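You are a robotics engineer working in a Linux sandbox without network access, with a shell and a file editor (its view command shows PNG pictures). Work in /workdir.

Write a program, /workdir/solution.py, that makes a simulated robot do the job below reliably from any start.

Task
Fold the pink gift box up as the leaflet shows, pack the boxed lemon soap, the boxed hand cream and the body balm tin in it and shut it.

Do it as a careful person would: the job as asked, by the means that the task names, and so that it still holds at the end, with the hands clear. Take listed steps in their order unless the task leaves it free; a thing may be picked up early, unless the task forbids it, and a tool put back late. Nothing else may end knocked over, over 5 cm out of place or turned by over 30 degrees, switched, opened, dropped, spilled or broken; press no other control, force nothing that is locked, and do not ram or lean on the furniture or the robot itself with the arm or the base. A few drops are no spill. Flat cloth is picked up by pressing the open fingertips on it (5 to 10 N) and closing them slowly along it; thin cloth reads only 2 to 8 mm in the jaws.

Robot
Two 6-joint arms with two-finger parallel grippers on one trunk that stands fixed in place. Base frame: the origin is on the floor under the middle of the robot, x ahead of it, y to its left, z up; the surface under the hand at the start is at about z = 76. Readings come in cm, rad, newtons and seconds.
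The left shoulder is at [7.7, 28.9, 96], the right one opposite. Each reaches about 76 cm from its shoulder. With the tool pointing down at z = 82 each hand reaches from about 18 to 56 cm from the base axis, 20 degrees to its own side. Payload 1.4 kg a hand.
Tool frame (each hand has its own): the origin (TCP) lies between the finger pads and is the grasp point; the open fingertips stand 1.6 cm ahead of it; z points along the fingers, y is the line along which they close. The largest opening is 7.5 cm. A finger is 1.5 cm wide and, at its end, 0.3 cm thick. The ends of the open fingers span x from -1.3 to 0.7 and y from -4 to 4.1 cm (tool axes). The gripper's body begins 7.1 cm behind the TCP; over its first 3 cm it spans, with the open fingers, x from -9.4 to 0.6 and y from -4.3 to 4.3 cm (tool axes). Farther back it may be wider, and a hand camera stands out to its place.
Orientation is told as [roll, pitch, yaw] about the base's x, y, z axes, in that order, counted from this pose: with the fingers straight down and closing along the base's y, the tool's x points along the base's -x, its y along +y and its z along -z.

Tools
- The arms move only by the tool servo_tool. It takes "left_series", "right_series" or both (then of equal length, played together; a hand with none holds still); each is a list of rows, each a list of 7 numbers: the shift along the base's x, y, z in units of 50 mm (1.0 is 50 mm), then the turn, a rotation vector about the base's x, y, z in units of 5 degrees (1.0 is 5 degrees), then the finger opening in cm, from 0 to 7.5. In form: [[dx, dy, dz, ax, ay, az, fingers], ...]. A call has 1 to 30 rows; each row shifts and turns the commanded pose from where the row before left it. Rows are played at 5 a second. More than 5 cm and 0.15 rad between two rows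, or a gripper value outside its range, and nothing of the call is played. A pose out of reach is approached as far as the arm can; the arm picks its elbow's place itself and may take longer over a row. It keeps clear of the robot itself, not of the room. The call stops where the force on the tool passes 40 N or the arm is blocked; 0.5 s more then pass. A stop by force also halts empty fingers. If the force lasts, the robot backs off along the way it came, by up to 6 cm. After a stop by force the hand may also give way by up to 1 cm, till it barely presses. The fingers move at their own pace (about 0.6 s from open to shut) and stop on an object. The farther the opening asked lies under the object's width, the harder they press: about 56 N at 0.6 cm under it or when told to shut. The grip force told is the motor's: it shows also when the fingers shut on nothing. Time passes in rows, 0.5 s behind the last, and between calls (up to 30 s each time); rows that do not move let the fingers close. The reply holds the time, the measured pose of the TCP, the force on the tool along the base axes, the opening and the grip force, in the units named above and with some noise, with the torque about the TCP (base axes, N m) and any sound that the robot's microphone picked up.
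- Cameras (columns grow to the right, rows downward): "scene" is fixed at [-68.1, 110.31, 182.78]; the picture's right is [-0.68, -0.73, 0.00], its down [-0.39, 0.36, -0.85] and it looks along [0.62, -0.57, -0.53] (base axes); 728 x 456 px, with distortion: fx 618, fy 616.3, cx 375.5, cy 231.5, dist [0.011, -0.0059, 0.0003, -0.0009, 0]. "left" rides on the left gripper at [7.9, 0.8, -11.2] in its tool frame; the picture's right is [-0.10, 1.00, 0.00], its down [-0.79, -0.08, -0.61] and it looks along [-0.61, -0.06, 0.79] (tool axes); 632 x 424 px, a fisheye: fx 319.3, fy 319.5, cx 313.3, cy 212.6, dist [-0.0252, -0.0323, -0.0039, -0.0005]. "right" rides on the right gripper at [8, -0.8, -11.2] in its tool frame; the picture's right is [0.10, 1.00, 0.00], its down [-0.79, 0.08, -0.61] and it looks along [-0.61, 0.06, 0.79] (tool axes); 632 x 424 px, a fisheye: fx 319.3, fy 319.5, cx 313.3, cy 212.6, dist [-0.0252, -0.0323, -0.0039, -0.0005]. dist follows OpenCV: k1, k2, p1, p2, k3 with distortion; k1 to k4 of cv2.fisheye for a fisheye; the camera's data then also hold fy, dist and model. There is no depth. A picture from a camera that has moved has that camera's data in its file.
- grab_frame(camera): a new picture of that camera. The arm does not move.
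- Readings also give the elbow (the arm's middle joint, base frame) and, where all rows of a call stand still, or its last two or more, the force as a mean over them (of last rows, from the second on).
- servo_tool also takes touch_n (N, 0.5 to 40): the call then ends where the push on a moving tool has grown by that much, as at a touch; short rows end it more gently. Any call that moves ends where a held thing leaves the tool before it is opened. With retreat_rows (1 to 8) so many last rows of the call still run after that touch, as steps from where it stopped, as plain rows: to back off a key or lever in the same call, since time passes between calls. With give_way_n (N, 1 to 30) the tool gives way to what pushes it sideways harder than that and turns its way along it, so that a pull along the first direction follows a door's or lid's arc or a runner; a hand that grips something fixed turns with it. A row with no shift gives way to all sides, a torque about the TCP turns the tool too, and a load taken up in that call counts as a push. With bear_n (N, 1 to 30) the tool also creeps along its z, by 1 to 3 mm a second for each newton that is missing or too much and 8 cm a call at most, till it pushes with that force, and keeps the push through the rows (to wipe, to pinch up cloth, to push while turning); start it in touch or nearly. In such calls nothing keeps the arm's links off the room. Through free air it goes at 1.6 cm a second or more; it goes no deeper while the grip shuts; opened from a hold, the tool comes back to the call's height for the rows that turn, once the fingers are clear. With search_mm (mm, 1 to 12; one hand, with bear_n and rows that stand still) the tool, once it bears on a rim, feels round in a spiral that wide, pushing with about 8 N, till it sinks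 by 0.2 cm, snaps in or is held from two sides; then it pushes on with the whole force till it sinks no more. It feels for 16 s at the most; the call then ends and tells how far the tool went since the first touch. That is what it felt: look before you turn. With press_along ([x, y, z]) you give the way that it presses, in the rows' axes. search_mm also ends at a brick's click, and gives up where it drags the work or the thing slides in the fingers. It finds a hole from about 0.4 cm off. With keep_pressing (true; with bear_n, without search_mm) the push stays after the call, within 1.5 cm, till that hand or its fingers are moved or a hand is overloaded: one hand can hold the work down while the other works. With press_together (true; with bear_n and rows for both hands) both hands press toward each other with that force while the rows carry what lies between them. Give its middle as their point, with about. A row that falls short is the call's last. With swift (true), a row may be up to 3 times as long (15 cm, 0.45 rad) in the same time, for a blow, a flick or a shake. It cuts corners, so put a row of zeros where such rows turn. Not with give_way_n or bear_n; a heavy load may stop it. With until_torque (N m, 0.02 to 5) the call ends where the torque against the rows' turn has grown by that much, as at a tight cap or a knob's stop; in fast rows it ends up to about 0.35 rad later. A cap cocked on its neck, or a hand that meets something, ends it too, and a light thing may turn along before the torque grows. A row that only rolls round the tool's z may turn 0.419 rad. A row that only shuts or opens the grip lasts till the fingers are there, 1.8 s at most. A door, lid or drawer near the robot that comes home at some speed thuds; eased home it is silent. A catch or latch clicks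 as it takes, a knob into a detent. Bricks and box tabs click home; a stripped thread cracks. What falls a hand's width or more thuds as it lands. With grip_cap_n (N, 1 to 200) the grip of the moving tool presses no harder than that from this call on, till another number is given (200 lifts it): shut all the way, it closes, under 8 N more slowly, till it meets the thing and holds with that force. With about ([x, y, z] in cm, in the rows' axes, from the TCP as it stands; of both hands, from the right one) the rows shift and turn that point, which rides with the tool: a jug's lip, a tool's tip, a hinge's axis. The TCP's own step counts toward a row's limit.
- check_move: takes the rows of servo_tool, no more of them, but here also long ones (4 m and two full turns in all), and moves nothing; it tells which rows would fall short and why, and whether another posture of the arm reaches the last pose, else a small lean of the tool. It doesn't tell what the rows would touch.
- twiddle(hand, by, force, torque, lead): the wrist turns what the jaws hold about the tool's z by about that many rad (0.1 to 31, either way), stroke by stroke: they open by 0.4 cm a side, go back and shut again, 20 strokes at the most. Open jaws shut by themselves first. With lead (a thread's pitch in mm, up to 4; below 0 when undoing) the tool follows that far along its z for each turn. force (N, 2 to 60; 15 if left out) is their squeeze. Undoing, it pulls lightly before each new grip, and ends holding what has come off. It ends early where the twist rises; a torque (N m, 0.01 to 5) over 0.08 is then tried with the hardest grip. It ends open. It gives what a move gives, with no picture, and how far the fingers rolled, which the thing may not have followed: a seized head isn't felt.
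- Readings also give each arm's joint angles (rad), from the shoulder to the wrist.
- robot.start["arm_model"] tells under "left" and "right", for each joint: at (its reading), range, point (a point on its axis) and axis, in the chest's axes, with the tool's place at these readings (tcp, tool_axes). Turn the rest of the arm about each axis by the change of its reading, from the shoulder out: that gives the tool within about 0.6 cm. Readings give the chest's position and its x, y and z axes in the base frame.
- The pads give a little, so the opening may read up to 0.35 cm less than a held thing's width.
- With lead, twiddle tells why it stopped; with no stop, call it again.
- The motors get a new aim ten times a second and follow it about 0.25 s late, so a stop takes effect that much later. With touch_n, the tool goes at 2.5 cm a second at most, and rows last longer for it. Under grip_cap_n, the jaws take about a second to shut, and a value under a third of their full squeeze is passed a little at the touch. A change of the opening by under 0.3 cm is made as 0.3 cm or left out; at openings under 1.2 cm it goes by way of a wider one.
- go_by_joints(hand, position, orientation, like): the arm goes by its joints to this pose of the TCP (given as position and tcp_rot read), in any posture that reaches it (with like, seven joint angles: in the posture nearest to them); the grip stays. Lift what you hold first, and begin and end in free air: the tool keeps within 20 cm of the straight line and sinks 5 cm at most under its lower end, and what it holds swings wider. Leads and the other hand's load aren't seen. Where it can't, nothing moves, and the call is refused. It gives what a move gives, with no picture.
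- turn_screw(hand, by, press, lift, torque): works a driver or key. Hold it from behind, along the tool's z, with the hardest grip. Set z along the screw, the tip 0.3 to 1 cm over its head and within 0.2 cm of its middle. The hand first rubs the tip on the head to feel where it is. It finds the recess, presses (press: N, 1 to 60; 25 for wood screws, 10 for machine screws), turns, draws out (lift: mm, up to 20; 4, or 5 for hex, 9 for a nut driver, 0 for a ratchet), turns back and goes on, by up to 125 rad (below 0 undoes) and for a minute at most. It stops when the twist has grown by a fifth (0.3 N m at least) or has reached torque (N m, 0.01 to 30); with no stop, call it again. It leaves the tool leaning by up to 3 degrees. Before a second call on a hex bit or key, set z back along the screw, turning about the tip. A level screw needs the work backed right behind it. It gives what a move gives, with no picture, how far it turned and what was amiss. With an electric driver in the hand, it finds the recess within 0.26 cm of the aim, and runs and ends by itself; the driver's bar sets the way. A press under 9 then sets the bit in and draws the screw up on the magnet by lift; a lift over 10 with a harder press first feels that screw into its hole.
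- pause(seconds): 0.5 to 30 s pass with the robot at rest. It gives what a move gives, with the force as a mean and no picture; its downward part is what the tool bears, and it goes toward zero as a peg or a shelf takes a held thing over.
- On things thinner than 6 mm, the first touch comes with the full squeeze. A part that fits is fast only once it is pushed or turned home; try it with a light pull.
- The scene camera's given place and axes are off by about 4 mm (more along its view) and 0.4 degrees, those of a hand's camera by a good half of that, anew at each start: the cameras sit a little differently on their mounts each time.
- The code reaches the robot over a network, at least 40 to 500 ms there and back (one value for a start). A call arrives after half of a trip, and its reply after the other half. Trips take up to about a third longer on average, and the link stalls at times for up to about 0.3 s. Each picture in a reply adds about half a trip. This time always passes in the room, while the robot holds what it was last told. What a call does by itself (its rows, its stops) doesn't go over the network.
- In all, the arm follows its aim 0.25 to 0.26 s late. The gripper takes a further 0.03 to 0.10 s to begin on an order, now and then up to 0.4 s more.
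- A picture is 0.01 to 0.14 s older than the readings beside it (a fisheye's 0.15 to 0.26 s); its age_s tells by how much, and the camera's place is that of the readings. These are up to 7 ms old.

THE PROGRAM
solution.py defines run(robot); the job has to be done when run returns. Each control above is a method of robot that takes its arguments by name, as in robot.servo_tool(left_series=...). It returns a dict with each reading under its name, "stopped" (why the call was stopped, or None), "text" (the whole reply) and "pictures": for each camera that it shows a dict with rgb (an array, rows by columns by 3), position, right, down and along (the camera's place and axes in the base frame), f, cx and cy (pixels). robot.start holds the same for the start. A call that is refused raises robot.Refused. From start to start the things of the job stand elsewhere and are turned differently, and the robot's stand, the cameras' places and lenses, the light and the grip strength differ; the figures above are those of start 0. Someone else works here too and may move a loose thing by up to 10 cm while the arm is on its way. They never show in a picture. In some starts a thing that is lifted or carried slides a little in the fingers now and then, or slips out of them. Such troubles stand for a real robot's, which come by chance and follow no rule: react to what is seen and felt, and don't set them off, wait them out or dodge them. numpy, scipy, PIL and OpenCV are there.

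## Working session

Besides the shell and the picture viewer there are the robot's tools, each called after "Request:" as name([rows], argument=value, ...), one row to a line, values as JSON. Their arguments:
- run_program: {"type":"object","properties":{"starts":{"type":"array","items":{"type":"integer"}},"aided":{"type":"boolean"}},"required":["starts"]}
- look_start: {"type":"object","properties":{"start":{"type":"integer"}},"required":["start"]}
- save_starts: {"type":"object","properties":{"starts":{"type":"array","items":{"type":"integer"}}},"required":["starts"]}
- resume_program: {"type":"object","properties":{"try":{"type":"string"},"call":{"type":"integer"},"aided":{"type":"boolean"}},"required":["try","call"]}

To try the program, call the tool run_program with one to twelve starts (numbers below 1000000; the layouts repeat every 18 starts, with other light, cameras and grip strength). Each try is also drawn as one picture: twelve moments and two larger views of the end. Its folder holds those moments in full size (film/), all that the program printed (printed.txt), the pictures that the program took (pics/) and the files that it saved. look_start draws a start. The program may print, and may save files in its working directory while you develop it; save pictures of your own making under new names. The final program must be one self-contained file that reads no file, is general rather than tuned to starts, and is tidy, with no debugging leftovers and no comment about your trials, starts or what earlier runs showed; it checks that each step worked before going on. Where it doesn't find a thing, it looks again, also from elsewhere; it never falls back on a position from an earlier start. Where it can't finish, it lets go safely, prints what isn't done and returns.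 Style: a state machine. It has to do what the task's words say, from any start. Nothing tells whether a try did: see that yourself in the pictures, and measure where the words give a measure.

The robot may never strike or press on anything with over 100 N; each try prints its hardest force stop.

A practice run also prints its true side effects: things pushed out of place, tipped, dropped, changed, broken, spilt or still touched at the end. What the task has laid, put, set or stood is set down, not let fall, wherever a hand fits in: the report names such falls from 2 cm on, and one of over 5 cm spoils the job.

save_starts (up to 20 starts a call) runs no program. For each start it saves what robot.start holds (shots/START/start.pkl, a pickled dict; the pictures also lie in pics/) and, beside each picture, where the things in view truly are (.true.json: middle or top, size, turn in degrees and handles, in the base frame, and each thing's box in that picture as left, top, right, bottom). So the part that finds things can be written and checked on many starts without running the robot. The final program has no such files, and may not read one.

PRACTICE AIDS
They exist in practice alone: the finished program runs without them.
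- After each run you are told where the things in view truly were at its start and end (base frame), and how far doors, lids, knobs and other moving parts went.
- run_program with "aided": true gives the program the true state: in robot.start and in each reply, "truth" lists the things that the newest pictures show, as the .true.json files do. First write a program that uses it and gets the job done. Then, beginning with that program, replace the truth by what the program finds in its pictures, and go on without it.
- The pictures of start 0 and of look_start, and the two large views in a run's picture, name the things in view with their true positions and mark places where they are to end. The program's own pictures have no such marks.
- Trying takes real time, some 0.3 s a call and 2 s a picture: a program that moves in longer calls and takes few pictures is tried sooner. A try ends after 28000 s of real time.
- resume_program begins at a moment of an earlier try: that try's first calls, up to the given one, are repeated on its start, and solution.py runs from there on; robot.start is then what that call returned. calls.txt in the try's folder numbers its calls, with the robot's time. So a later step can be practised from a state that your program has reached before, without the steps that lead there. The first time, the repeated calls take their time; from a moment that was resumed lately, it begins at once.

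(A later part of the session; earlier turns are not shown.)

```bash
cd /workdir; cat src/h_job.py src/f_lid.py
```

```text
# ---------------------------------------------------------------- the job

class State(enum.Enum):
    SURVEY = 'the box and the things around it are found'
    SIDES = 'the sides are up'
    EARS = 'the ears are turned in'
    FRONT_WALL = 'the front wall is rolled over the ears and locked'
    BACK_WALL = 'the back wall is up'
    WINGS = 'the wings of the lid are turned in'
    FLAP = 'the flap of the lid is turned in'
    PACK = 'the goods are packed'
    LID = 'the lid is shut'
    RECOVER = 'the hands have let go'
    DONE = 'the hands are clear'


class GiveUp(Exception):
    """A step has been tried too often."""


SIDE_STATIONS = {FAR: (32.5, -7, 0), NEAR: (38.5, -8, 0)}
EAR_STATION, FRONT_STATION, LID_STATION = (33.5, -10.4, 0), (32.5, -10.4, 0), (33, -7, 0)
WING_STATION, WING_TILT, FLAP_STATION, SHUT_STATION = (34, -2, -36), 16, (33, -2, -3), (33, -8, 0)
SURVEY_POSES = ((35, 6, 93, 0, 25, 0), (33, 6, 87, -80, 0, -10), (31, 4, 84, 20, -5, -25))
LEAFLET_POSES = (((27, 24, 98), 35, 15), ((24, 16, 100), 45, 30), ((24, 30, 100), 15, 30))
GOODS_POSES = ((40, 8, 92, 30), (42, 22, 92, 25), (34, 14, 100, 20), (28, 8, 95, 0))
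# How the creases may stand when a step has been broken off.
HALF_DONE = {
    State.SIDES: [{side_name(su): a} for su in (FAR, NEAR) for a in (5, 25, 50, 85)],
    State.EARS: [{ear_name(su, sv): a} for su in (FAR, NEAR) for sv in (FRONT, BACK) for a in (0, 45, 88)],
    State.FRONT_WALL: [dict(zip(FRONT_PANELS, a)) for a in ((0, 3, 6), (18, 5, 15), (28, 12, 45), (50, 12, 72), (60, 40, 70), (90, 78, 102))],
    State.BACK_WALL: [{'back wall': a, 'lid': 0} for a in (2, 20, 40)],
    State.WINGS: [{wing_name(su): a} for su in (FAR, NEAR) for a in (0, 45, 90)],
    State.FLAP: [{'flap': a} for a in (0, 30, 55)],
    State.LID: [{'back wall': a, 'lid': b, 'flap': c} for a, b, c in ((40, 0, 55), (50, 25, 60), (52, 54, 70), (85, 70, 70), (90, 90, 90))]}


def pose_distance(a, b):
    return norm((a - b) * (1, 1, 25))


class Job:
    """The state machine. Each state does one piece of work, looks at the result and names the next state."""

    def __init__(self, robot):
        self.bot, self.tries, self.goods = Bot(robot), collections.Counter(), {}
        self.state, self.interrupted, self.packed, self.moves = State.SURVEY, None, set(), 0

    def run(self):
        work = {State.SURVEY: self.survey, State.SIDES: self.raise_sides, State.EARS: self.turn_ears,
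                State.FRONT_WALL: self.fold_front, State.BACK_WALL: self.raise_back, State.WINGS: self.turn_wings,
                State.FLAP: self.turn_flap, State.PACK: self.pack, State.LID: self.shut, State.RECOVER: self.recover}
        try:
            while self.state is not State.DONE:
                try:
                    self.state = work[self.state]()
                except (Setback, self.bot.robot.Refused) as trouble:
                    print(f'Setback: {trouble}.')
                    self.count('recovering', most=25)
                    self.interrupted = self.interrupted if self.state is State.RECOVER else self.state
                    self.state = State.RECOVER
        except GiveUp as reason:
            steps = list(State)[:-2]
            first = steps.index(self.interrupted if self.state is State.RECOVER else self.state)
            print(f'Stopped: {reason}. Not done: ' + '; '.join(step.value for step in steps[first:]) + '.')
        self.let_go()

    @property
    def box(self):
        return self.bot.box

    def count(self, *what, most):
        self.tries[what] += 1
        if self.tries[what] > most:
            raise GiveUp(' '.join(map(str, what)) + f' was tried {most} times')

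    # ------------------------------------------------------------ looking around

    def look_from(self, arm, tip, R, opening, guesses=()):
        """A view from a pose in the base frame, or None if the arm has no room there."""
        if not arm.flies_to_look(tip, R, opening):
            return None
        view = self.bot.view(arm.name)
        view.fit = self.bot.look(view, *guesses)
        return view

    def survey(self):
        bot = self.bot
        self.count('finding the box', most=3)
        pictures = bot.robot.start['pictures'] if self.tries['finding the box',] == 1 else {}
        views = [bot.view(camera, pictures.get(camera)) for camera in (SCENE, *HANDS)]
        bot.belief.reset(POSE, bot.seek(views, vec(35, 0, 0), (16, 24, rad(48))), (3, 3, .1))
        for view in views[1:]:
            bot.look(view)
        self.find_leaflet(views)
        for arm in bot.arms:
            s, y = SIDE[arm.name], np.clip(self.box.place[1] - 4, -8, 2)
            bot.other(arm).park()
            own = [self.look_from(arm, (x, y + s * side, z), hand(s * yaw, lean_u, s * lean_v), OPEN)
                   for x, side, z, yaw, lean_u, lean_v in SURVEY_POSES]
            own = [view for view in own if view]
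            if not any(view.fit.sound for view in own):
                raise Setback(f'the {arm.name} camera does not find the box')
            bot.belief.measure(PART[arm.name][SEAT], *fit_seat([view.picture for view in own], arm.seat))
            views += own
        for good in GOODS:
            self.find_good(good, views)
        self.mark_strip()
        return State.SIDES

    def find_leaflet(self, views):
        for tip, yaw, lean in LEAFLET_POSES:
            view = self.look_from(self.bot.left, tip, rz(rad(yaw)) @ hand(0, lean), SHUT)
            views = views + [view] * bool(view)
            leaflet = find_leaflet(views)
            if leaflet is not None:
                self.bot.things['leaflet'] = leaflet
                return

    def note_good(self, good, pose):
        if pose is not None:
            self.goods[good], self.bot.things[good.name] = pose, good.balls(pose)
        return pose is not None

    def find_good(self, good, views):
        """Find a good in these views or, failing that, in new ones from here and there."""
        bot, around = self.bot, self.goods.get(good, vec(55, -3))
        for view in views:
            view.place(bot.belief.state)
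        if self.note_good(good, find_good(good, views, around, 32, TABLE + .8)):
            return True
        for (x, y, z, lean), arm in itertools.product(GOODS_POSES, bot.arms[::-1]):
            bot.other(arm).park()
            view = self.look_from(arm, (x, SIDE[arm.name] * y - 4, z), hand(0, lean), SHUT)
            if view and self.note_good(good, find_good(good, [view], around, 45, TABLE + .8)):
                return True
        return False

    def mark_strip(self):
        """The goods lie in a row on a wooden strip, with tall things behind it."""
        places = np.array([pose[:3] * (U + V) for pose in self.goods.values()])
        if len(places) > 1:
            along = np.linalg.svd(places - places.mean(0))[2][0]
            axes = np.array([np.cross(along, UP) * np.sign(along[1]), along, UP])
            middle, length = places.mean(0) + TABLE * UP, np.arange(-19, 19.1, 2)
            self.bot.things['strip'] = balls(grid((-3, 0, 3), length, [.5]) @ axes + middle, .6)
            behind = np.vstack([grid([6.5], length, np.arange(1, 9, 2)), grid([9], length, np.arange(9, 17, 2))])
            self.bot.things['behind'] = balls(behind @ axes + middle, .8)

    def look_at_box(self, guesses):
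        """Look the box over from several sides, until two views agree with what is believed and nothing is in doubt."""
        bot, agreed = self.bot, 0
        for pose, arm in itertools.product(OVERVIEWS, bot.arms):
            bot.other(arm).park()
            view = self.look_from(arm, *arm.overview(*pose), SHUT, guesses)
            agreed += bool(view and view.fit.sound)
            if view and bot.doubted and view.fit.shows(bot.doubted):
                bot.doubted = None
            if agreed >= 2 and not bot.doubted:
                break
        bot.doubted = None
        if not agreed:
            views = [bot.view(camera) for camera in (SCENE, *HANDS)]
            bot.belief.reset(POSE, bot.seek(views, vec(35, -5, 0), (18, 26, rad(60))), (3, 3, .1))
            raise Setback('the box is not seen')

    # ------------------------------------------------------------ placing the box

    def clearance(self, pose, tilt=0., nudge=0.):
        """The gap between the box at some pose and the things around it, if the strip with the goods gave way by a nudge."""
        card = Box(np.r_[pose, rad(tilt), self.box.state[4:]]).surface(rims=True)
        things = np.vstack([TRUNK, *(b + vec(nudge * (name not in ('leaflet', 'behind')), 0, 0, 0) for name, b in self.bot.things.items())])
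        things = things[norm(things[:, :2] - pose[:2], axis=1) < 38]
        return (cdist(card, things[:, :3]) - things[:, 3]).min()

    def station(self, wanted, routines, leeway=2.5, tilt=0.):
        """A pose near the wanted one with room for some routines, or at least for the first; None if the box may stay."""
        here, standing = self.box.state[POSE], self.standing_sides()
        wanted, enough = vec(*wanted[:2], rad(wanted[2]) if standing else here[2]), .2 - .3 * self.moves

        def roomy(pose, slack, count=None):
            return self.bot.can(lambda bot: [routine(bot) for routine in routines[:count]], pose, slack)

        if self.moves > 4 or pose_distance(here, wanted) < leeway + self.moves and roomy(here, enough):
            return None
        offsets = grid(np.arange(-6, 6.1), np.arange(-10, 10.1, 2), rad([0, -5, 5, -10, 10]) if standing else [0])
        poses = wanted + sorted(offsets, key=lambda offset: pose_distance(offset, 0))
        for count, slack, nudge in ((None, .9, 0), (None, .4, 0), (1, .9, 0), (1, .4, 0), (1, .4, 1.5), (1, .4, 2.5), (1, 0, 3.2)):
            nudge *= bool(standing)
            if count and roomy(here, min(slack - .1, enough), count):
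                return None
            on_the_way = min(slack, self.clearance(here, tilt, nudge) - .3)
            for pose in itertools.islice((pose for pose in poses if self.clearance(pose, tilt, nudge) > slack), 100):
                if roomy(pose, slack, count) and all(self.clearance(p, tilt, nudge) > on_the_way for p in np.linspace(here, pose, 5)[1:-1]):
                    off = pose_distance(here, pose)
                    return None if off < .7 or off < leeway + self.moves and roomy(here, enough, count) else pose
        if roomy(here, -.5, 1):
            return None
        raise GiveUp('there is no place at which the arms have room')

    def standing_sides(self):
        return [su for su in (NEAR, FAR) if self.box[side_name(su)] > 70]

    def moved_for(self, wanted, routines, leeway=2.5):
        """Move the box if some routines need that, and tell whether it did."""
        pose, bot = self.station(wanted, routines, leeway), self.bot
        self.moves = 0 if pose is None else self.moves + 1
        if pose is None:
            return False
        self.count('moving the box', most=30)
        if bot.left.hold == 'side':
            release_side(bot.left)
        here, standing = self.box.state[POSE], self.standing_sides()
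        if standing:
            holds = [(side_arm(bot, su).name, su) for su in standing] + [(side_arm(bot, -su).name, su) for su in standing]
            move, ways = carry_box, [(*hold, here + part * (pose - here)) for part in (1, .5, .25) for hold in holds]
        else:
            travel = np.r_[(pose - here)[:2], 0] / .7
            travel *= min(1, 12 / norm(travel))
            middle = np.clip(-.3 * travel @ self.box.axes[:, 0], -4, 4)
            hands = HANDS if self.box.world(-5 * V)[1] + .2 * travel[1] > 0 else HANDS[::-1]
            move, ways = drag_blank, list(itertools.product(hands, np.linspace(middle, 7, 4), [travel]))
        possible = (way for slack in (.6, 0, -.8) for way in ways if bot.can(lambda b: move(b, *way), here, slack))
        move(bot, *next(possible, ways[0]))
        return True

    # ------------------------------------------------------------ folding

    def raise_sides(self):
        todo = [su for su in (FAR, NEAR) if self.box[side_name(su)] < 81]
        if not todo:
            return State.EARS
        su = todo[0]
        name = side_name(su)
        bends, lifts = self.tries['loosening the', name], self.tries['lifting the', name]
        loose = bends > lifts and self.box[name] > (7 if bends > lifts + 1 else 11)
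        steps = [('loosening the', loosen_far_side if su == FAR else loosen_near_side),
                 ('lifting the', functools.partial(lift_side, su=su)),
                 ('creasing the', functools.partial(crease_side, su=su, extra=3 * self.tries['creasing the', name]))]
        steps = steps[2 if self.box[name] > 30 else int(loose):]
        if not self.moved_for(SIDE_STATIONS[su], [step for _, step in steps], 4 if len(steps) == 3 else 20):
            self.count(steps[0][0], name, most=6)
            steps[0][1](self.bot)
        return State.SIDES

    def ears_to_turn(self, ends):
        return [(su, sv) for sv in ends for su in (NEAR, FAR)
                if not 83 < self.box[ear_name(su, sv)] < 98 and self.tries['turning the', ear_name(su, sv)] < 3]

    def turn_ear(self, bot, su, sv):
        angle = bot.box[ear_name(su, sv)]
        turn_ear(bot, su, sv, 151 if angle < 60 else 60 if angle > 98 else 160)

    def turn_ears(self):
        todo = self.ears_to_turn((FRONT, BACK))
        if not todo:
            return State.FRONT_WALL
        if not self.moved_for(EAR_STATION, [functools.partial(self.turn_ear, su=su, sv=sv) for su, sv in todo], 3):
            self.count('turning the', ear_name(*todo[0]), most=3)
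            self.turn_ear(self.bot, *todo[0])
        return State.EARS

    def fold_front(self):
        wall, bend = self.box['front wall'], inner_bend(self.box)
        if wall > 82 and bend > 160:
            if self.tries['level_wall_top',]:
                return State.BACK_WALL
            steps = (level_wall_top,)
        elif wall > 15 and bend > 30:
            steps = (roll_front,)
        else:
            steps = (loosen_front, prefold_front, roll_front)[int(on_inner_wall(wall, bend, INNER_WALL, 0)[2] > 1.3):]
        if not self.moved_for(FRONT_STATION, steps, 2.5 if len(steps) == 3 else 20):
            self.count(steps[0].__name__, most=5)
            steps[0](self.bot)
        return State.FRONT_WALL

    def raise_back(self):
        if self.box['back wall'] > 28:
            return State.WINGS
        ears = self.ears_to_turn([BACK])
        if ears:
            self.count('turning the', ear_name(*ears[0]), most=3)
            self.turn_ear(self.bot, *ears[0])
        elif not self.moved_for(LID_STATION, [raise_lid]):
            self.count('raising the back wall', most=4)
            raise_lid(self.bot)
        return State.BACK_WALL

    def turn_wings(self):
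        todo = [su for su in (NEAR, FAR) if self.box[wing_name(su)] < 84]
        if not todo:
            return State.FLAP
        pose = self.station(WING_STATION, [lambda bot: (hold_tray(bot, bot.box.state[POSE], WING_TILT), fold_wing(bot, todo[0]))],
                            6, WING_TILT)
        if pose is not None or self.box['base'] < 5:
            self.bot.right.park()
            hold_tray(self.bot, self.box.state[POSE] if pose is None else pose, WING_TILT)
        self.count('turning the', wing_name(todo[0]), most=4)
        fold_wing(self.bot, todo[0])
        return State.WINGS

    def turn_flap(self):
        if self.box['flap'] > 42:
            self.bot.right.park()
            if self.bot.left.hold:
                release_side(self.bot.left)
            return State.PACK
        pose = self.station(FLAP_STATION, [lambda bot: (hold_tray(bot), fold_flap(bot))], 3)
        if pose is not None or self.box['base'] > 5 or self.bot.left.hold != 'side':
            self.bot.right.park()
            hold_tray(self.bot, self.box.state[POSE] if pose is None else pose)
        self.count('turning the flap', most=4)
        fold_flap(self.bot)
        return State.FLAP

    # ------------------------------------------------------------ packing and shutting

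    def pack(self):
        bot, todo = self.bot, [good for good in GOODS if good not in self.packed]
        if not todo:
            return State.LID
        good = todo[0]
        self.count('packing the', good.name, most=10)
        if good.name not in bot.things and not self.find_good(good, [bot.view(camera) for camera in HANDS]):
            raise Setback(f'the {good.name} is not seen')
        if on_free_floor(self.box, good, self.goods[good]):
            self.packed.add(good)
            return State.PACK
        grasp = plan_grasp(bot, good, self.goods[good], bot.arms)
        if grasp is None:
            arm = draw_nearer(bot, good, self.goods[good])
            self.see_good(arm, good, self.goods[good], 10, TABLE + .7)
            return State.PACK
        arm, before = grasp.arm, self.goods[good]
        bot.other(arm).park()
        arm.fly(*raised(in_box_axes(self.box, grasp.tip, grasp.R), 5)[:2], opening=min(OPEN, good.size[1] + 3))
        if self.see_good(arm, good, before, 14, before[2]) and norm((self.goods[good] - before)[:2]) < 1.5:
            grasp = plan_grasp(bot, good, self.goods[good], [arm])
            if grasp and norm(rotvec(self.box.axes @ arm.pose()[1] @ grasp.R.T)) < .45:
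                pack_good(bot, good, grasp)
                self.see_good(arm, good, self.box.world(grasp.spot.at), 8, TABLE + .3)
        return State.PACK

    def see_good(self, arm, good, around, radius, height):
        """Look for a good from where an arm is; if it is not seen there, forget where it was."""
        view = self.bot.view(arm.name)
        self.bot.look(view)
        self.bot.things.pop(good.name, None)
        return self.note_good(good, find_good(good, [view], around, radius, height))

    def shut(self):
        if self.box['back wall'] > 80 and self.box['back wall'] + self.box['lid'] > 174:
            return State.DONE
        for good in GOODS:
            self.bot.things.pop(good.name, None)
        if not self.moved_for(SHUT_STATION, [shut_lid], 7):
            self.count('shutting the lid', most=3)
            shut_lid(self.bot)
        return State.LID

    # ------------------------------------------------------------ letting go

    def let_go(self):
        """Set down what the hands hold, open them, and take them away from the box."""
        for arm in self.bot.arms[::-1]:
            for step in (self.set_down, self.open_fingers, self.draw_back, Arm.park):
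                try:
                    step(arm)
                except (Setback, self.bot.robot.Refused) as trouble:
                    print(f'While letting go: {trouble}.')

    def set_down(self, arm):
        at, R = arm.pose()
        if arm.hold == 'side' and at[2] > arm.grasp.at[2] + .8:
            self.bot.belief.expect('base', 0, .2)
            arm.move(arm.grasp)
        elif len(arm.load) and arm.width > 2:
            arm.move(Goal(vec(*at[:2], 1), R), speed=1)
        elif arm.give.any():
            arm.move(Goal(at, R))

    def open_fingers(self, arm):
        arm.load = arm.load[:0]
        if arm.width > .1 and arm.where()[2] < 25 or arm.cap < FULL_GRIP:
            arm.grip(min(OPEN, arm.width + 2))

    def draw_back(self, arm):
        """Draw the fingers back along themselves, or else straight up, until they are above the box and clear of it."""
        arm.hold = None
        for _ in range(4):
            at, R = arm.pose()
            if at[2] > 8 and arm.room(arm.links(), arm.opening, self.bot.obstacles(arm)) > 1.5:
                return
            back, fixtures = at - 3 * R[:, 2] + UP, self.bot.fixtures()
            free = arm.gap(arm.solve(back, R)[0], arm.opening, fixtures) > 1
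            arm.move(Goal(back if free else at + 3 * UP, R))

    def recover(self):
        self.let_go()
        if self.interrupted is not State.SURVEY:
            self.bot.belief.loosen(2, 6, 6)
            self.look_at_box(HALF_DONE.get(self.interrupted, ()))
        return self.interrupted


def run(robot):
    Job(robot).run()


# ---------------------------------------------------------------- the back wall and the lid

TRAY_GRASP = Goal(vec(-SIDE_CREASE, 4, 2.8), hand(-90, 0, -27))


def lid_frame(wall, lid):
    """The lid's crease, the way along the lid and the way out of its inner face, for two crease angles."""
    return (vec(0, -8.65, HALF_CARD) + 5.11 * polar(-V, UP, wall), polar(-V, UP, wall + lid), polar(-V, UP, wall + lid + 90))


def hold_tray(bot, pose=None, tilt=0.):
    """Have the near side in the left hand, with the box at some pose: tipped up, or pressed on the table."""
    arm = bot.left
    if arm.hold != 'side':
        take_side(arm, NEAR, TRAY_GRASP)
    if pose is not None:
        shift_box(arm, TRAY_GRASP, pose, tilt)
        if not tilt:
            arm.move(Goal(arm.where(), TRAY_GRASP.R, -12 * UP))
        arm.glance()


def raise_lid(bot):
    """Tip the box up, put a finger under the lid, and swing the back wall up as the box comes down."""
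    left, right = bot.arms

    def tipped(tilt, torque=ZERO):
        return Goal(tilted(tilt, TRAY_GRASP.at), rx(-rad(tilt)) @ TRAY_GRASP.R, torque=torque)

    def under(tilt, wall, lid, gap, force=0., lean=45):
        crease, along, inward = lid_frame(wall, lid)
        return Goal(tilted(tilt, crease + 16 * along - gap * inward), hand(-75, 15, lean), force * inward)

    hold_tray(bot)
    right.fly(vec(0, -38, 9), hand(-75, 15, 30), opening=SHUT)
    left.move(*(tipped(tilt, -.07 * U) for tilt in (10, 20, 27)))
    right.move(under(27, -3, -2, 5), speed=2)
    bot.play({left: left.way([tipped(18), tipped(9), TRAY_GRASP._replace(force=-12 * UP)], spin=.05),
              right: right.way([under(18, 15, 8, 1.5, 1), under(9, 35, 12, .5, 1), under(0, 52, 12, .3, 1)])})
    right.move(under(0, 70, 10, .3, 1, 40), under(0, 90, 14, .3, 1, 40))
    bot.wait(4)
    right.move(under(0, 70, 10, .3, 0, 40), under(0, 50, 4, 3, 0, 40), under(0, 30, 0, 4, 0, 40))
    bot.belief.expect('back wall', 38, 8)
    bot.belief.expect('lid', 0, 4)
    for name in ('flap', wing_name(FAR), wing_name(NEAR)):
        bot.belief.expect(name, None, 1)
    bot.belief.loosen(.7, 2.5, 2)
    left.inspect('back wall', {'back wall': 5})


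def fold_wing(bot, su, most=158):
    """Pinch a wing from above and swing it far in over the lid."""
    arm, name = bot.right, wing_name(su)

    def grasp(angle, wall=None, twist=0.):
        box = bot.box
        crease, along, inward = lid_frame(box['back wall'] if wall is None else wall, box['lid'])
        out, tip = polar(su * U, inward, angle), rx(-rad(box['base']))
        z, x = -polar(along, out, 5), -polar(out, along, -5)
        return Goal(tilted(box['base'], crease + WING_CREASE * su * U + 13.2 * along + 3.7 * out),
                    tip @ np.array([x, np.cross(z, x), z]).T, torque=tip @ np.cross(U, inward) * su * twist)

    def drawn_back(goal, distance):
        return goal._replace(at=goal.at - distance * goal.R[:, 2])

    arm.hover(*drawn_back(grasp(bot.box[name]), 5.5)[:2], opening=OPEN)
    start, wall = bot.box[name], bot.box['back wall']
    arm.move(drawn_back(grasp(start), 3), speed=2)
    arm.follow(grasp(start), speed=1, tolerance=.3, repeats=2)
    pinch(arm, name)
    raised = wall + 10 * (su == FAR)
    arm.move(*(grasp(a, np.interp(a, (start, start + 60), (wall, raised)), .18) for a in np.linspace(start, most, 12)[1:]))
    bot.wait(4)
    arm.move(*map(grasp, np.linspace(most, 95, 6)[1:]))
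    arm.grip(3.)
    arm.move(drawn_back(grasp(95), 6), speed=2.5)
    bot.belief.expect(name, 90, 6)
    bot.belief.loosen(.4, 1.5, 2.5)
    arm.inspect(name, {name: 55}, from_here=False)


def fold_flap(bot, most=108):
    """Pinch the flap by its end and bend it in; it is left springy, so that it will hold the lid shut."""
    arm = bot.right

    def grasp(wall, lid, angle, back=0., torque=ZERO):
        crease, along, inward = lid_frame(wall, lid)
        out = polar(along, inward, angle)
        R = np.array([-U, np.cross(out, U), -out]).T @ ry(rad(-25))
        return Goal(crease + LID * along + 2.3 * out + 2 * U - back * R[:, 2], R, torque=torque)

    def angles():
        return vec(bot.box['back wall'], bot.box['lid'], bot.box['flap'])

    arm.hover(*grasp(*angles(), back=6)[:2], opening=OPEN)
    start, bent = angles(), vec(24, 5, most)
    rest = vec(start[0] + 3, start[1], 55)
    arm.follow(grasp(*start), speed=1, tolerance=.3, repeats=2)
    pinch(arm, 'flap')
    arm.move(*(grasp(*a, torque=-.15 * U) for a in np.linspace(start, bent, 9)[1:]))
    bot.wait(4)
    arm.move(*(grasp(*a) for a in np.linspace(bent, rest, 7)[1:]))
    arm.grip(5.)
    arm.move(grasp(*rest, back=6))
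    bot.belief.expect('flap', 55, 7)
    bot.belief.loosen(.4, 1.5, 3)
    arm.inspect('flap', {'flap': 25})


def shut_lid(bot):
    """The right hand brings the lid over while the left one tucks its flap in; then the lid is pressed home."""
    left, right = bot.arms
    u, stop, pusher = 2 * U, hand(0, 0, -50), hand(0, 0, -38)
    upper, lower = finger_toward(hand(), V, 7.26), finger_toward(hand(), -V, 7.)
    behind_wall = vec(2, -8.9, 3.3)

    def on_lid(wall, lid, distance, force=1., gap=0.):
        crease, along, inward = lid_frame(wall, lid)
        return Goal(crease + distance * along - (HALF_CARD + gap) * inward + u, hand(0, 0, 55), force * inward)

    def on_flap(gape, angle, distance, gap=.15):
        crease, along, inward = lid_frame(90, 90 - gape)
        return (crease + LID * along + distance * polar(along, inward, angle)
                + (HALF_CARD + gap) * polar(along, inward, angle - 90) - u)

    right.park()
    left.hover(vec(-2, 11, 6), stop, opening=SHUT)
    left.follow(Goal(vec(-2, 9.1, 3.8), stop), repeats=1)
    left.hold, wall = 'box', bot.box['back wall']
    right.hover(on_lid(wall, 0, 15.5, gap=2.5).at, hand(0, 0, 55), upper, 7.)
    right.move(on_lid(wall + 5, 0, 15.5, .5), on_lid(60, 3, 15), on_lid(78, 8, 13), on_lid(89, 14, 10, 1.5), pad=upper)
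    right.move(on_lid(90, 26, 8, 2.5), on_lid(90, 36, 6.8, 3), pad=upper, speed=.8)
    right.follow(Goal(behind_wall, hand(0, 0, 55)), pad=lower, repeats=1)
    for lean in (48, 42):
        right.move(Goal(behind_wall, hand(0, 0, lean), vec(0, 1, -2), -.15 * U), pad=lower, spin=.04)
    left.move(Goal(vec(-2, 13, 5), pusher), Goal(vec(-2, 12.5, 11.5), pusher), Goal(on_flap(26, 55, 3.7, .8), pusher))
    for lean, gape, angle, distance in ((39, 26, 60, 3.7), (39, 26, 85, 3.6), (39, 26, 110, 3.5), (39, 26, 112, 3.4),
                                        (33, 19, 110, 3.2), (28, 13, 108, 2.8), (25, 10, 104, 2.2)):
        goals = {right: (Goal(behind_wall, hand(0, 0, lean)), lower),
                 left: (Goal(on_flap(gape, angle, distance) - .9 * V * (angle > 100), pusher), ZERO)}
        bot.play({arm: arm.way([goal], pad, speed=.5, spin=.05, give=arm.order - arm.joints) for arm, (goal, pad) in goals.items()})
    left.move(Goal(vec(-2, 9, 7.5), pusher), Goal(vec(-2, 11, 9), pusher))
    right.move(Goal(behind_wall, hand(0, 0, 18), -4 * UP, -.3 * U), pad=lower, spin=.04)
    left.move(Goal(vec(-2, 8, 9), pusher), Goal(vec(-2, 6.5, 6.8), pusher))
    left.follow(Goal(vec(-2, 6.5, 5.9), pusher), Goal(vec(-2, 6.5, 5.3), pusher), repeats=2)
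    bot.wait(4)
    right.move(Goal(behind_wall + vec(0, -3, 8), hand(0, 0, 15)), pad=lower, speed=2)
    left.move(Goal(vec(-2, 8, 9), pusher), Goal(vec(-2, 12, 14), pusher))
    left.hold = None
    for name, angle in (('back wall', 90), ('lid', 90), ('flap', 90)):
        bot.belief.expect(name, angle, 4)
    bot.belief.loosen(1, 4)
    left.inspect('lid', {'back wall': 60, 'lid': 40, 'flap': 60}, {'back wall': 85, 'lid': 70, 'flap': 70})
```

```bash
cd /workdir; cat src/e_fold.py
```

```text
# ---------------------------------------------------------------- holding and moving the box

def finger_toward(R, toward, opening):
    """The inner face of that finger of a hand which lies toward some direction."""
    return np.sign(R[:, 1] @ toward) * opening / 2 * V


def pinch(arm, what):
    arm.grip(SHUT)
    if not arm.holds_card():
        raise Setback(f'the fingers missed the {what}')


def hold_down(arm, u, v, force, R=None):
    """Pin the box to the table with the shut fingertips."""
    if arm.hold != (u, v):
        R = hand(-90 * SIDE[arm.name], 0, -35 * SIDE[arm.name]) if R is None else R
        if arm.bot.other(arm).hold != 'side':
            arm.bot.other(arm).park()
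        arm.rise(9.5 if arm.hold else 0)
        arm.hover(vec(u, v, 10), R, opening=SHUT)
        arm.move(Goal(vec(u, v, 2.5), R), speed=2.5)
        arm.move(Goal(vec(u, v, .5), R), Goal(vec(u, v, .3), R, -force * UP), speed=.6)
        arm.hold = u, v


def drag_blank(bot, name, u, travel):
    """Slide the flat blank under two pressed fingertips, which slip on it for part of their way."""
    arm, R, travel = bot.arm(name), hand(0, 5), travel @ bot.box.axes
    start = vec(u, -5 - .3 * travel[1], .27)
    bot.other(arm).park()
    arm.hover(start + 6 * UP, R, opening=7.)
    arm.follow(Goal(start + UP, R), speed=2, repeats=1)
    arm.move(Goal(start, R, -10 * UP), speed=.5)
    force = 4.5 * unit(travel) - 10 * UP
    arm.move(Goal(start, R, force), Goal(start + travel, R, force), speed=1)
    arm.move(Goal(arm.where(), R), Goal(start + travel + 6 * UP, R), speed=2)
    bot.belief.state[:2] += .6 * (bot.box.axes @ travel)[:2]
    bot.belief.loosen(.5 + .2 * norm(travel), 5)
    arm.glance()


def take_side(arm, su, grasp):
    arm.bot.other(arm).park()
    arm.rise(9.5 if arm.hold else 0)
    arm.hover(grasp.at + 6 * UP, grasp.R, opening=4.5)
    arm.follow(grasp, speed=2, tolerance=.3, repeats=2)
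    pinch(arm, side_name(su))
    arm.hold, arm.grasp = 'side', grasp


def shift_box(arm, grasp, pose, tilt=0.):
    """Take the box, held by a side, to a pose."""
    belief, goal = arm.bot.belief, Goal(tilted(tilt, grasp.at), rx(-rad(tilt)) @ grasp.R)
    arm.move(goal)
    belief.state[POSE] = pose
    belief.expect('base', tilt, 2 if tilt else .2)
    arm.move(goal)
    arm.follow(goal, speed=1.5, repeats=1)
    belief.loosen(.7, 3)


def release_side(arm):
    at, R = arm.pose()
    arm.move(Goal(at, R))
    arm.grip(4.)
    arm.rise(9.5)
    arm.bot.belief.loosen(.5, 2)
    arm.glance()


def side_arm(bot, su):
    return bot.right if su == FAR else bot.left


def carry_box(bot, name, su, pose):
    arm = bot.arm(name)
    grasp = Goal(vec(SIDE_CREASE * su, 2 * SIDE[name], 3.4), hand(-90 * SIDE[name]))
    take_side(arm, su, grasp)
    shift_box(arm, grasp, pose)
    release_side(arm)


# ---------------------------------------------------------------- the sides and their ears

def loosen_far_side(bot):
    """Give the flat side a first bend: one finger presses behind its crease, the other lifts its edge."""
    arm, name, spot = bot.right, side_name(FAR), vec(SIDE_CREASE + SIDE_HEIGHT - 7.07, -3.5, 0)

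    def heel(opening):
        return finger_toward(hand(90), -U, opening + .54)

    bot.left.park()
    arm.hover(spot + 6 * UP, hand(90, -2), heel(OPEN), OPEN)
    arm.follow(Goal(spot + 1.2 * UP, hand(90, -2)), pad=heel(OPEN), speed=2)
    arm.move(Goal(spot + .27 * UP, hand(90, -2), -6 * UP, .15 * V), pad=heel(OPEN), speed=.4)
    spot = arm.where(heel(OPEN))
    arm.move(Goal(spot, hand(90, -2), -22 * UP, .35 * V), pad=heel(OPEN))
    arm.grip(SHUT, 14, rows=6)
    for angle in (8, 14, 20):
        if arm.width > 5.5:
            pad = heel(arm.width)
            arm.move(Goal(vec(*arm.where(pad)[:2], spot[2]), hand(90, angle), -22 * UP, -.3 * V), pad=pad, spin=.03)
    bot.wait(3)
    arm.move(Goal(spot + .3 * UP, arm.pose()[1]), Goal(spot + 6 * UP, hand(90, 12)), pad=heel(OPEN), opening=OPEN, speed=2, cap=FULL_GRIP)
    bot.belief.loosen(.4, 1.5)
    bot.belief.expect(name, max(8, bot.box[name] + 3), 5)
    arm.glance()


def loosen_near_side(bot, most=45):
    """Pin the near side to the table and swing the base up from it by the far side, like the cover of a book."""
    left, right = bot.arms
    crease, grasp = vec(-SIDE_CREASE, 0, HALF_CARD), Goal(vec(SIDE_CREASE, -5, 3.4), hand(90, 0, 25))

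    def swung(angle, force=0.):
        R = ry(-rad(angle))
        return Goal(crease + R @ (grasp.at - crease), R @ grasp.R, force * R[:, 2])

    take_side(right, FAR, grasp)
    hold_down(left, -10.6, 4, 15)
    right.move(*(swung(angle, 2) for angle in np.linspace(0, most, 5)[1:]))
    bot.wait(4)
    right.move(swung(.7 * most), swung(.4 * most))
    left.rise(9.5)
    right.move(swung(.2 * most), grasp)
    bot.belief.expect(side_name(NEAR), .4 * most, 7)
    for name in ('back wall', 'lid', wing_name(NEAR)):
        bot.belief.expect(name, None, 3)
    release_side(right)
    left.inspect(side_name(NEAR), {side_name(NEAR): 3})


def hold_for_side(bot, su):
    if su == FAR:
        off_plate = np.clip(bot.box.state[2] - rad(8), 0, rad(14))
        hold_down(bot.left, -2.5, 4, 18, rz(-off_plate) @ hand(-90, 0, -35))
    else:
        hold_down(bot.right, 2.5, -4, 18)


def room_to_lean(bot):
    """From 0 to 1, as the box stands farther from the robot's own plate."""
    return ramp(bot.box.place[0], 35.5, 39)


def lift_side(bot, su):
    """Catch the raised edge of a side with one finger and swing it past upright."""
    arm, out = side_arm(bot, su), su * U
    s = SIDE[arm.name]
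    R = hand(-90 * s, -10 if su == FAR else 3 + 7 * room_to_lean(bot), -30 * s)
    pad, crease = finger_toward(R, out, OPEN) + .3 * U, vec(SIDE_CREASE * su, 4 * s, 0)

    def beside(distance, height, force=ZERO):
        return Goal(crease + distance * out + height * UP, R, force)

    hold_for_side(bot, su)
    arm.hover(beside(6, 7).at, R, pad, OPEN)
    arm.follow(beside(6, .8), pad=pad, speed=2, repeats=1)
    arm.move(beside(6, .1, -2 * UP), beside(SIDE_HEIGHT, .1, -5 * out - UP), pad=pad, speed=.5)
    lead = 0.
    for distance, height, lift in ((4.9, 1, 2.6), (4.5, 1.8, 2.4), (3.8, 2.6, 2), (2.9, 3.2, 1.3)):
        arm.move(beside(distance, height + lead, lift * UP - 4.5 * out), pad=pad, speed=.5)
        lead += .6 * (height - arm.where(pad)[2])
    arm.follow(beside(1, 3.5), beside(0, 3.5), beside(-.8, 3.5), pad=pad)
    arm.move(beside(2, 3.5), beside(5, 5), beside(5, 9), pad=pad)
    bot.belief.expect(side_name(su), 48, 8)
    bot.belief.loosen(.3, 1, 0)
    arm.inspect(side_name(su), {side_name(su): 10}, {side_name(su): 25})


def crease_side(bot, su, extra=0.):
    """Press a side far inward for a while, so that it springs back to upright."""
    arm, out, name = side_arm(bot, su), su * U, side_name(su)
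    s = SIDE[arm.name]
    R = hand(20, 0, 10) if su == FAR else hand(-90, 15 * room_to_lean(bot), -20)
    above = hand(20, 14, 10) if su == FAR else R
    crease = vec(SIDE_CREASE * su, 3 * s, HALF_CARD)

    def behind(angle, distance=3.9):
        way = polar(out, UP, angle + 90)
        standoff = HALF_CARD + np.abs(way @ R)[:2] @ (.6, .27)
        return crease + distance * polar(out, UP, angle) - standoff * way

    hold_for_side(bot, su)
    start = min(bot.box[name], 75)
    outside = vec(*behind(start - 10, 4.2)[:2], 0) + out
    arm.hover(outside + 8 * UP, above, opening=SHUT)
    arm.move(Goal(outside + 3 * UP, R))
    arm.follow(*(Goal(behind(a), R) for a in np.linspace(start, 132, 4)), repeats=0)
    arm.move(Goal(behind(143), R, vec(-5.5 * su, -2 * s, -(10 if su == FAR else 15) - extra)), speed=.5)
    bot.wait(6)
    arm.move(*(Goal(behind(a, r), R) for a, r in ((138, 3.9), (122, 4.2), (106, 4.8), (92, 6.5))), Goal(behind(85, 10), above))
    bot.belief.expect(name, 85, 6)
    bot.belief.loosen(.3, 1, 0)
    arm.inspect(name, {name: 60}, *({ear_name(su, FRONT): a, ear_name(su, BACK): a} for a in (-12, -36)))


def ear_arm(bot, sv):
    return bot.left if sv == FRONT else bot.right


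def turn_ear(bot, su, sv, most, rest=88):
    """Pinch an ear, swing it round to some angle, let the crease settle there and bring it back."""
    arm, name = ear_arm(bot, sv), ear_name(su, sv)
    if bot.box['front wall'] > 45:
        hold_down(bot.left, 0, 3, 15, hand(0, 0, -20))
    else:
        hold_down(bot.other(arm), 0, -11 if sv == FRONT else 12, 20 if sv == FRONT else 15)

    def grasp(angle, distance=4.4):
        crease = vec(SIDE_CREASE * su, EAR_CREASE * sv, 0) + 3.4 * polar(su * U, UP, bot.box[side_name(su)])
        return Goal(crease + distance * polar(sv * V, -su * U, angle), hand((angle - 90) * su * sv))

    flat, outward = bot.box[name] < 35, min(0, bot.box[name] + 8)
    start = (0 if su == FAR else 32) if flat else bot.box[name]
    around = grasp(outward, 4 + .027 * outward).at + .5 * su * U if flat else grasp(start).at
    arm.hover(around + 6 * UP, grasp(start).R, opening=OPEN if flat else 4.)
    if flat:
        arm.follow(Goal(around, grasp(start).R), speed=2, tolerance=.4, repeats=2)
        arm.move(grasp(start), speed=.8, opening=SHUT)
    else:
        start = bot.box[name]
        arm.follow(grasp(start), speed=2, repeats=1)
    pinch(arm, name)
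    arm.move(*map(grasp, np.linspace(start, most, 12)[1:]))
    bot.wait(4)
    arm.move(*map(grasp, np.linspace(most, rest, 7)[1:]))
    arm.grip(3.)
    arm.move(Goal(grasp(rest).at + 6 * UP, grasp(rest).R), speed=2.5)
    bot.belief.expect(name, 86, 6)
    bot.belief.loosen(.3, 1, 2)
    arm.inspect(name, {name: 55}, from_here=False)


# ---------------------------------------------------------------- the front wall

FRONT_CREASE = vec(0, 8.65, HALF_CARD)
FRONT_PANELS = ('front wall', 'wall top', 'inner wall')


def rising(angle):
    return polar(V, UP, angle)


def on_inner_wall(wall, bend, distance, u):
    """A point of the inner wall, with the front wall at one angle and the inner wall bent from it by another."""
    return FRONT_CREASE + u * U + 5.1 * rising(wall) + WALL_TOP * rising(wall + .3 * bend) + distance * rising(wall + bend)


def inner_bend(box):
    return box['wall top'] + box['inner wall']


def expect_front(belief, wall, bend, spread):
    for name, angle in zip(FRONT_PANELS, (wall, .2 * bend, .8 * bend)):
        belief.expect(name, angle, spread)


def loosen_front(bot):
    """Lift the box by its far side, put a finger under the front's edge, and press the box down again over it."""
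    left, right = bot.arms
    grasp, u, R = Goal(vec(SIDE_CREASE, -1, 3.4), hand(90)), 3, hand(0, 0, -32)
    pad = finger_toward(R, V, OPEN)

    def under(wall, depth, force=0.):
        return Goal(on_inner_wall(wall, 10, 4.93, u) - depth * rising(58), R, force * rising(wall + 95))

    take_side(right, FAR, grasp)
    left.hover(vec(u, 21, 4.5), hand(0, 0, -20), pad, OPEN)
    left.follow(Goal(vec(u, 21, .6), R), pad=pad, speed=2, repeats=1)
    right.follow(Goal(grasp.at + 2.2 * UP, rx(rad(3)) @ grasp.R), speed=1, repeats=1)
    left.follow(Goal(vec(u, 17.8, .5), R), pad=pad, speed=1, repeats=1)
    bot.play({right: right.way([grasp._replace(force=-14 * UP)], speed=.5), left: left.way([under(14, 2.6, 2)], pad, speed=.5)})
    left.move(under(24, 2.6, 2.5), under(36, 2.8, 2.5), pad=pad, speed=.7)
    bot.wait(3)
    left.move(under(20, 2.6), Goal(vec(u, 21.5, 2.5), R), Goal(vec(u, 21.5, 7), hand(0, 0, -15)), pad=pad)
    expect_front(bot.belief, 12, 2, 5)
    release_side(right)
    left.inspect('inner wall')


def prefold_front(bot):
    """Pinch the inner wall, lifting it first if it lies low, and bend all three creases of the front."""
    arm, u, opening, R = bot.left, -3, 5.5, hand(0, 0, -35)
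    pad, twist = finger_toward(R, V, opening), .22 * U
    wall, bend = bot.box['front wall'], inner_bend(bot.box)

    def under(wall, depth):
        return Goal(on_inner_wall(wall, 14, 4.93, u) - depth * rising(55), R, 2.2 * rising(wall + 97) - 1.5 * rising(wall + 7))

    def held(wall, bend, force=ZERO, torque=ZERO):
        return Goal(on_inner_wall(wall, bend, 2.5, u), hand(0, 0, wall + bend - 90), force, torque, SHUT)

    hold_down(bot.right, 0, -3.5, 18)
    if wall + bend < 45:
        arm.hover(vec(u, 21, 5), hand(0, 0, -20), pad, opening)
        arm.follow(Goal(vec(u, 20.6, .5), R), pad=pad, speed=2, repeats=2)
        arm.follow(Goal(vec(u, 18.2, .5), R), pad=pad, repeats=0)
        arm.move(under(10, 1.5), under(22, 1.7), under(34, 2.1), under(42, 2.4), pad=pad, speed=.7)
        arm.move(held(42, 14, 2 * rising(140)), speed=.3)
    else:
        R = hand(0, 0, max(-35, wall + bend - 90))
        arm.hover(held(wall, bend).at - 5.5 * R[:, 2], R, opening=opening)
        arm.follow(Goal(held(wall, bend).at, R), speed=1.5, repeats=2)
    pinch(arm, 'inner wall')
    arm.move(held(22, 32, -2 * UP, twist / 2), held(3, 52, -10 * UP, twist), held(2, 80, -13 * UP, twist), held(2, 108, -13 * UP, twist))
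    bot.wait(4)
    arm.move(held(22, 82), held(46, 56, 2 * rising(136)), held(58, 44, 4 * rising(148)))
    bot.wait(3)
    arm.move(held(26, 62))
    arm.grip(5.)
    arm.move(Goal(on_inner_wall(26, 62, 7.5, u), hand(0, 0, -10)))
    expect_front(bot.belief, 22, 64, 7)
    arm.inspect('inner wall')


def fork(wall, bend, u, moment):
    """The hand with one finger behind the front wall and the other on the inner wall, which it bends over."""
    crease, distance = FRONT_CREASE + u * U, np.interp(bend, (120, 168), (3, 2.8))
    upper = on_inner_wall(wall, bend, distance, u) + HALF_CARD * rising(wall + bend - 90)
    height = min(3.6, upper[2] - HALF_CARD)
    lower = crease + height * rising(wall) + .2 * rising(wall - 90)
    span, middle = upper - lower, (upper + lower) / 2
    on_upper = moment / (distance + .4) * rising(wall + bend + 90)
    on_lower = max(0, 20 - np.cross(upper - crease, on_upper)[0]) / height * rising(wall + 90)
    return Goal(middle, hand(0, 0, -deg(np.arctan2(span[2], -span[1]))), on_upper + on_lower,
                np.cross(span / 200, on_upper - on_lower), min(OPEN, norm(span)))


def roll_front(bot):
    """Stand the front wall up and roll the wall top and the inner wall over the ears."""
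    arm, u = bot.left, -2.5
    pad, wall, bend = finger_toward(hand(0, 0, -48), V, OPEN), bot.box['front wall'], inner_bend(bot.box)

    def behind(angle, distance, lean, force=0.):
        return Goal(FRONT_CREASE + u * U + distance * rising(angle) + .2 * rising(angle - 90), hand(0, 0, lean),
                    force * rising(angle + 90))

    hold_down(bot.right, 0, -3.5, 18)
    arm.hover(vec(u, 17, 9), hand(0, 0, -25), pad, OPEN)
    arm.move(Goal(vec(u, 16.5, 4), hand(0, 0, -42)), pad=pad, speed=2)
    arm.follow(behind(wall - 12, 6.2, -48), pad=pad, speed=1.5, repeats=1)
    arm.move(behind(wall - 10, 4.4, -48), pad=pad, speed=.7)
    arm.move(behind(wall + 10, 4.2, -54, 2.5), behind(max(55, wall + 12), 4, -54, 4.5), behind(70, 3.8, -54, 5.5), pad=pad, speed=.6)
    arm.follow(*(behind(angle, 3.6, -54) for angle in (80, 86, 88)), pad=pad, repeats=0)
    lead = ZERO
    for angle in (np.clip(bend, 55, 66), 70, 80, 90, 100, 110, 120, 132, 144, 156, 168):
        goal = fork(86, angle, u, 22 * ramp(angle, min(bend, 66), min(bend, 66) + 45))
        arm.move(goal._replace(at=goal.at + lead), speed=.5, spin=.06)
        lead = np.clip(lead + .6 * (goal.at - arm.where()) * (V + UP), -3, 3)
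    arm.move(Goal(vec(u, 8.35, 2.4), hand(), vec(0, -3, -4), opening=SHUT), speed=.4, spin=.06)
    arm.grip(SHUT, rows=2)
    click_front(bot)


def click_front(bot):
    """With the double wall between the fingers, bear down on its top and squeeze it until both tabs go home."""
    arm, R, bot.heard = bot.left, hand(0, -26), ''
    arm.grip(SHUT, 10, rows=2)
    arm.move(Goal(vec(-4, 8.3, 3.2), hand(0, -12), -3 * U), Goal(vec(-5.5, 8.3, 3.2), R, -3 * U), speed=.6, spin=.06)
    for height, force in ((2.4, 4), (2, 9), (1.6, 15), (1.6, 19)):
        if norm(arm.force) < 26:
            arm.move(Goal(vec(-5.5, 8.3, height), R, -force * UP, .1 * force * V), speed=.4)
    arm.grip(1.8)
    for squeeze in (20, 26, 34, 45):
        if bot.heard.count('click') < 2:
            arm.grip(SHUT, squeeze, rows=8)
            arm.grip(1.8)
    arm.grip(3.)
    arm.move(Goal(vec(-5.5, 8.3, 8), hand(0, -10)))
    arm.move(Goal(vec(0, 9, 10), hand(0, 0, -10)))
    for name, angle in zip(FRONT_PANELS, (90, 78, 102)):
        bot.belief.expect(name, angle, 5)
    bot.belief.loosen(.4, 1.5, 2)
    arm.inspect('front wall', {'front wall': 50, 'wall top': 40, 'inner wall': 70}, {'front wall': 30, 'wall top': 25, 'inner wall': 35})


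def level_wall_top(bot):
    arm, R = bot.left, hand(-90)
    bot.right.park()
    arm.hover(vec(0, 8, 9), R, opening=SHUT)
    arm.follow(Goal(vec(0, 8, 6.2), R))
    arm.move(Goal(vec(0, 8, 5.3), R, -28 * UP), speed=.5)
    arm.move(Goal(vec(0, 8, 9), R))
    bot.belief.expect('wall top', 84, 3)
    bot.belief.expect('inner wall', 96, 3)
    bot.belief.loosen(.4, 1.5)
    arm.glance()
```

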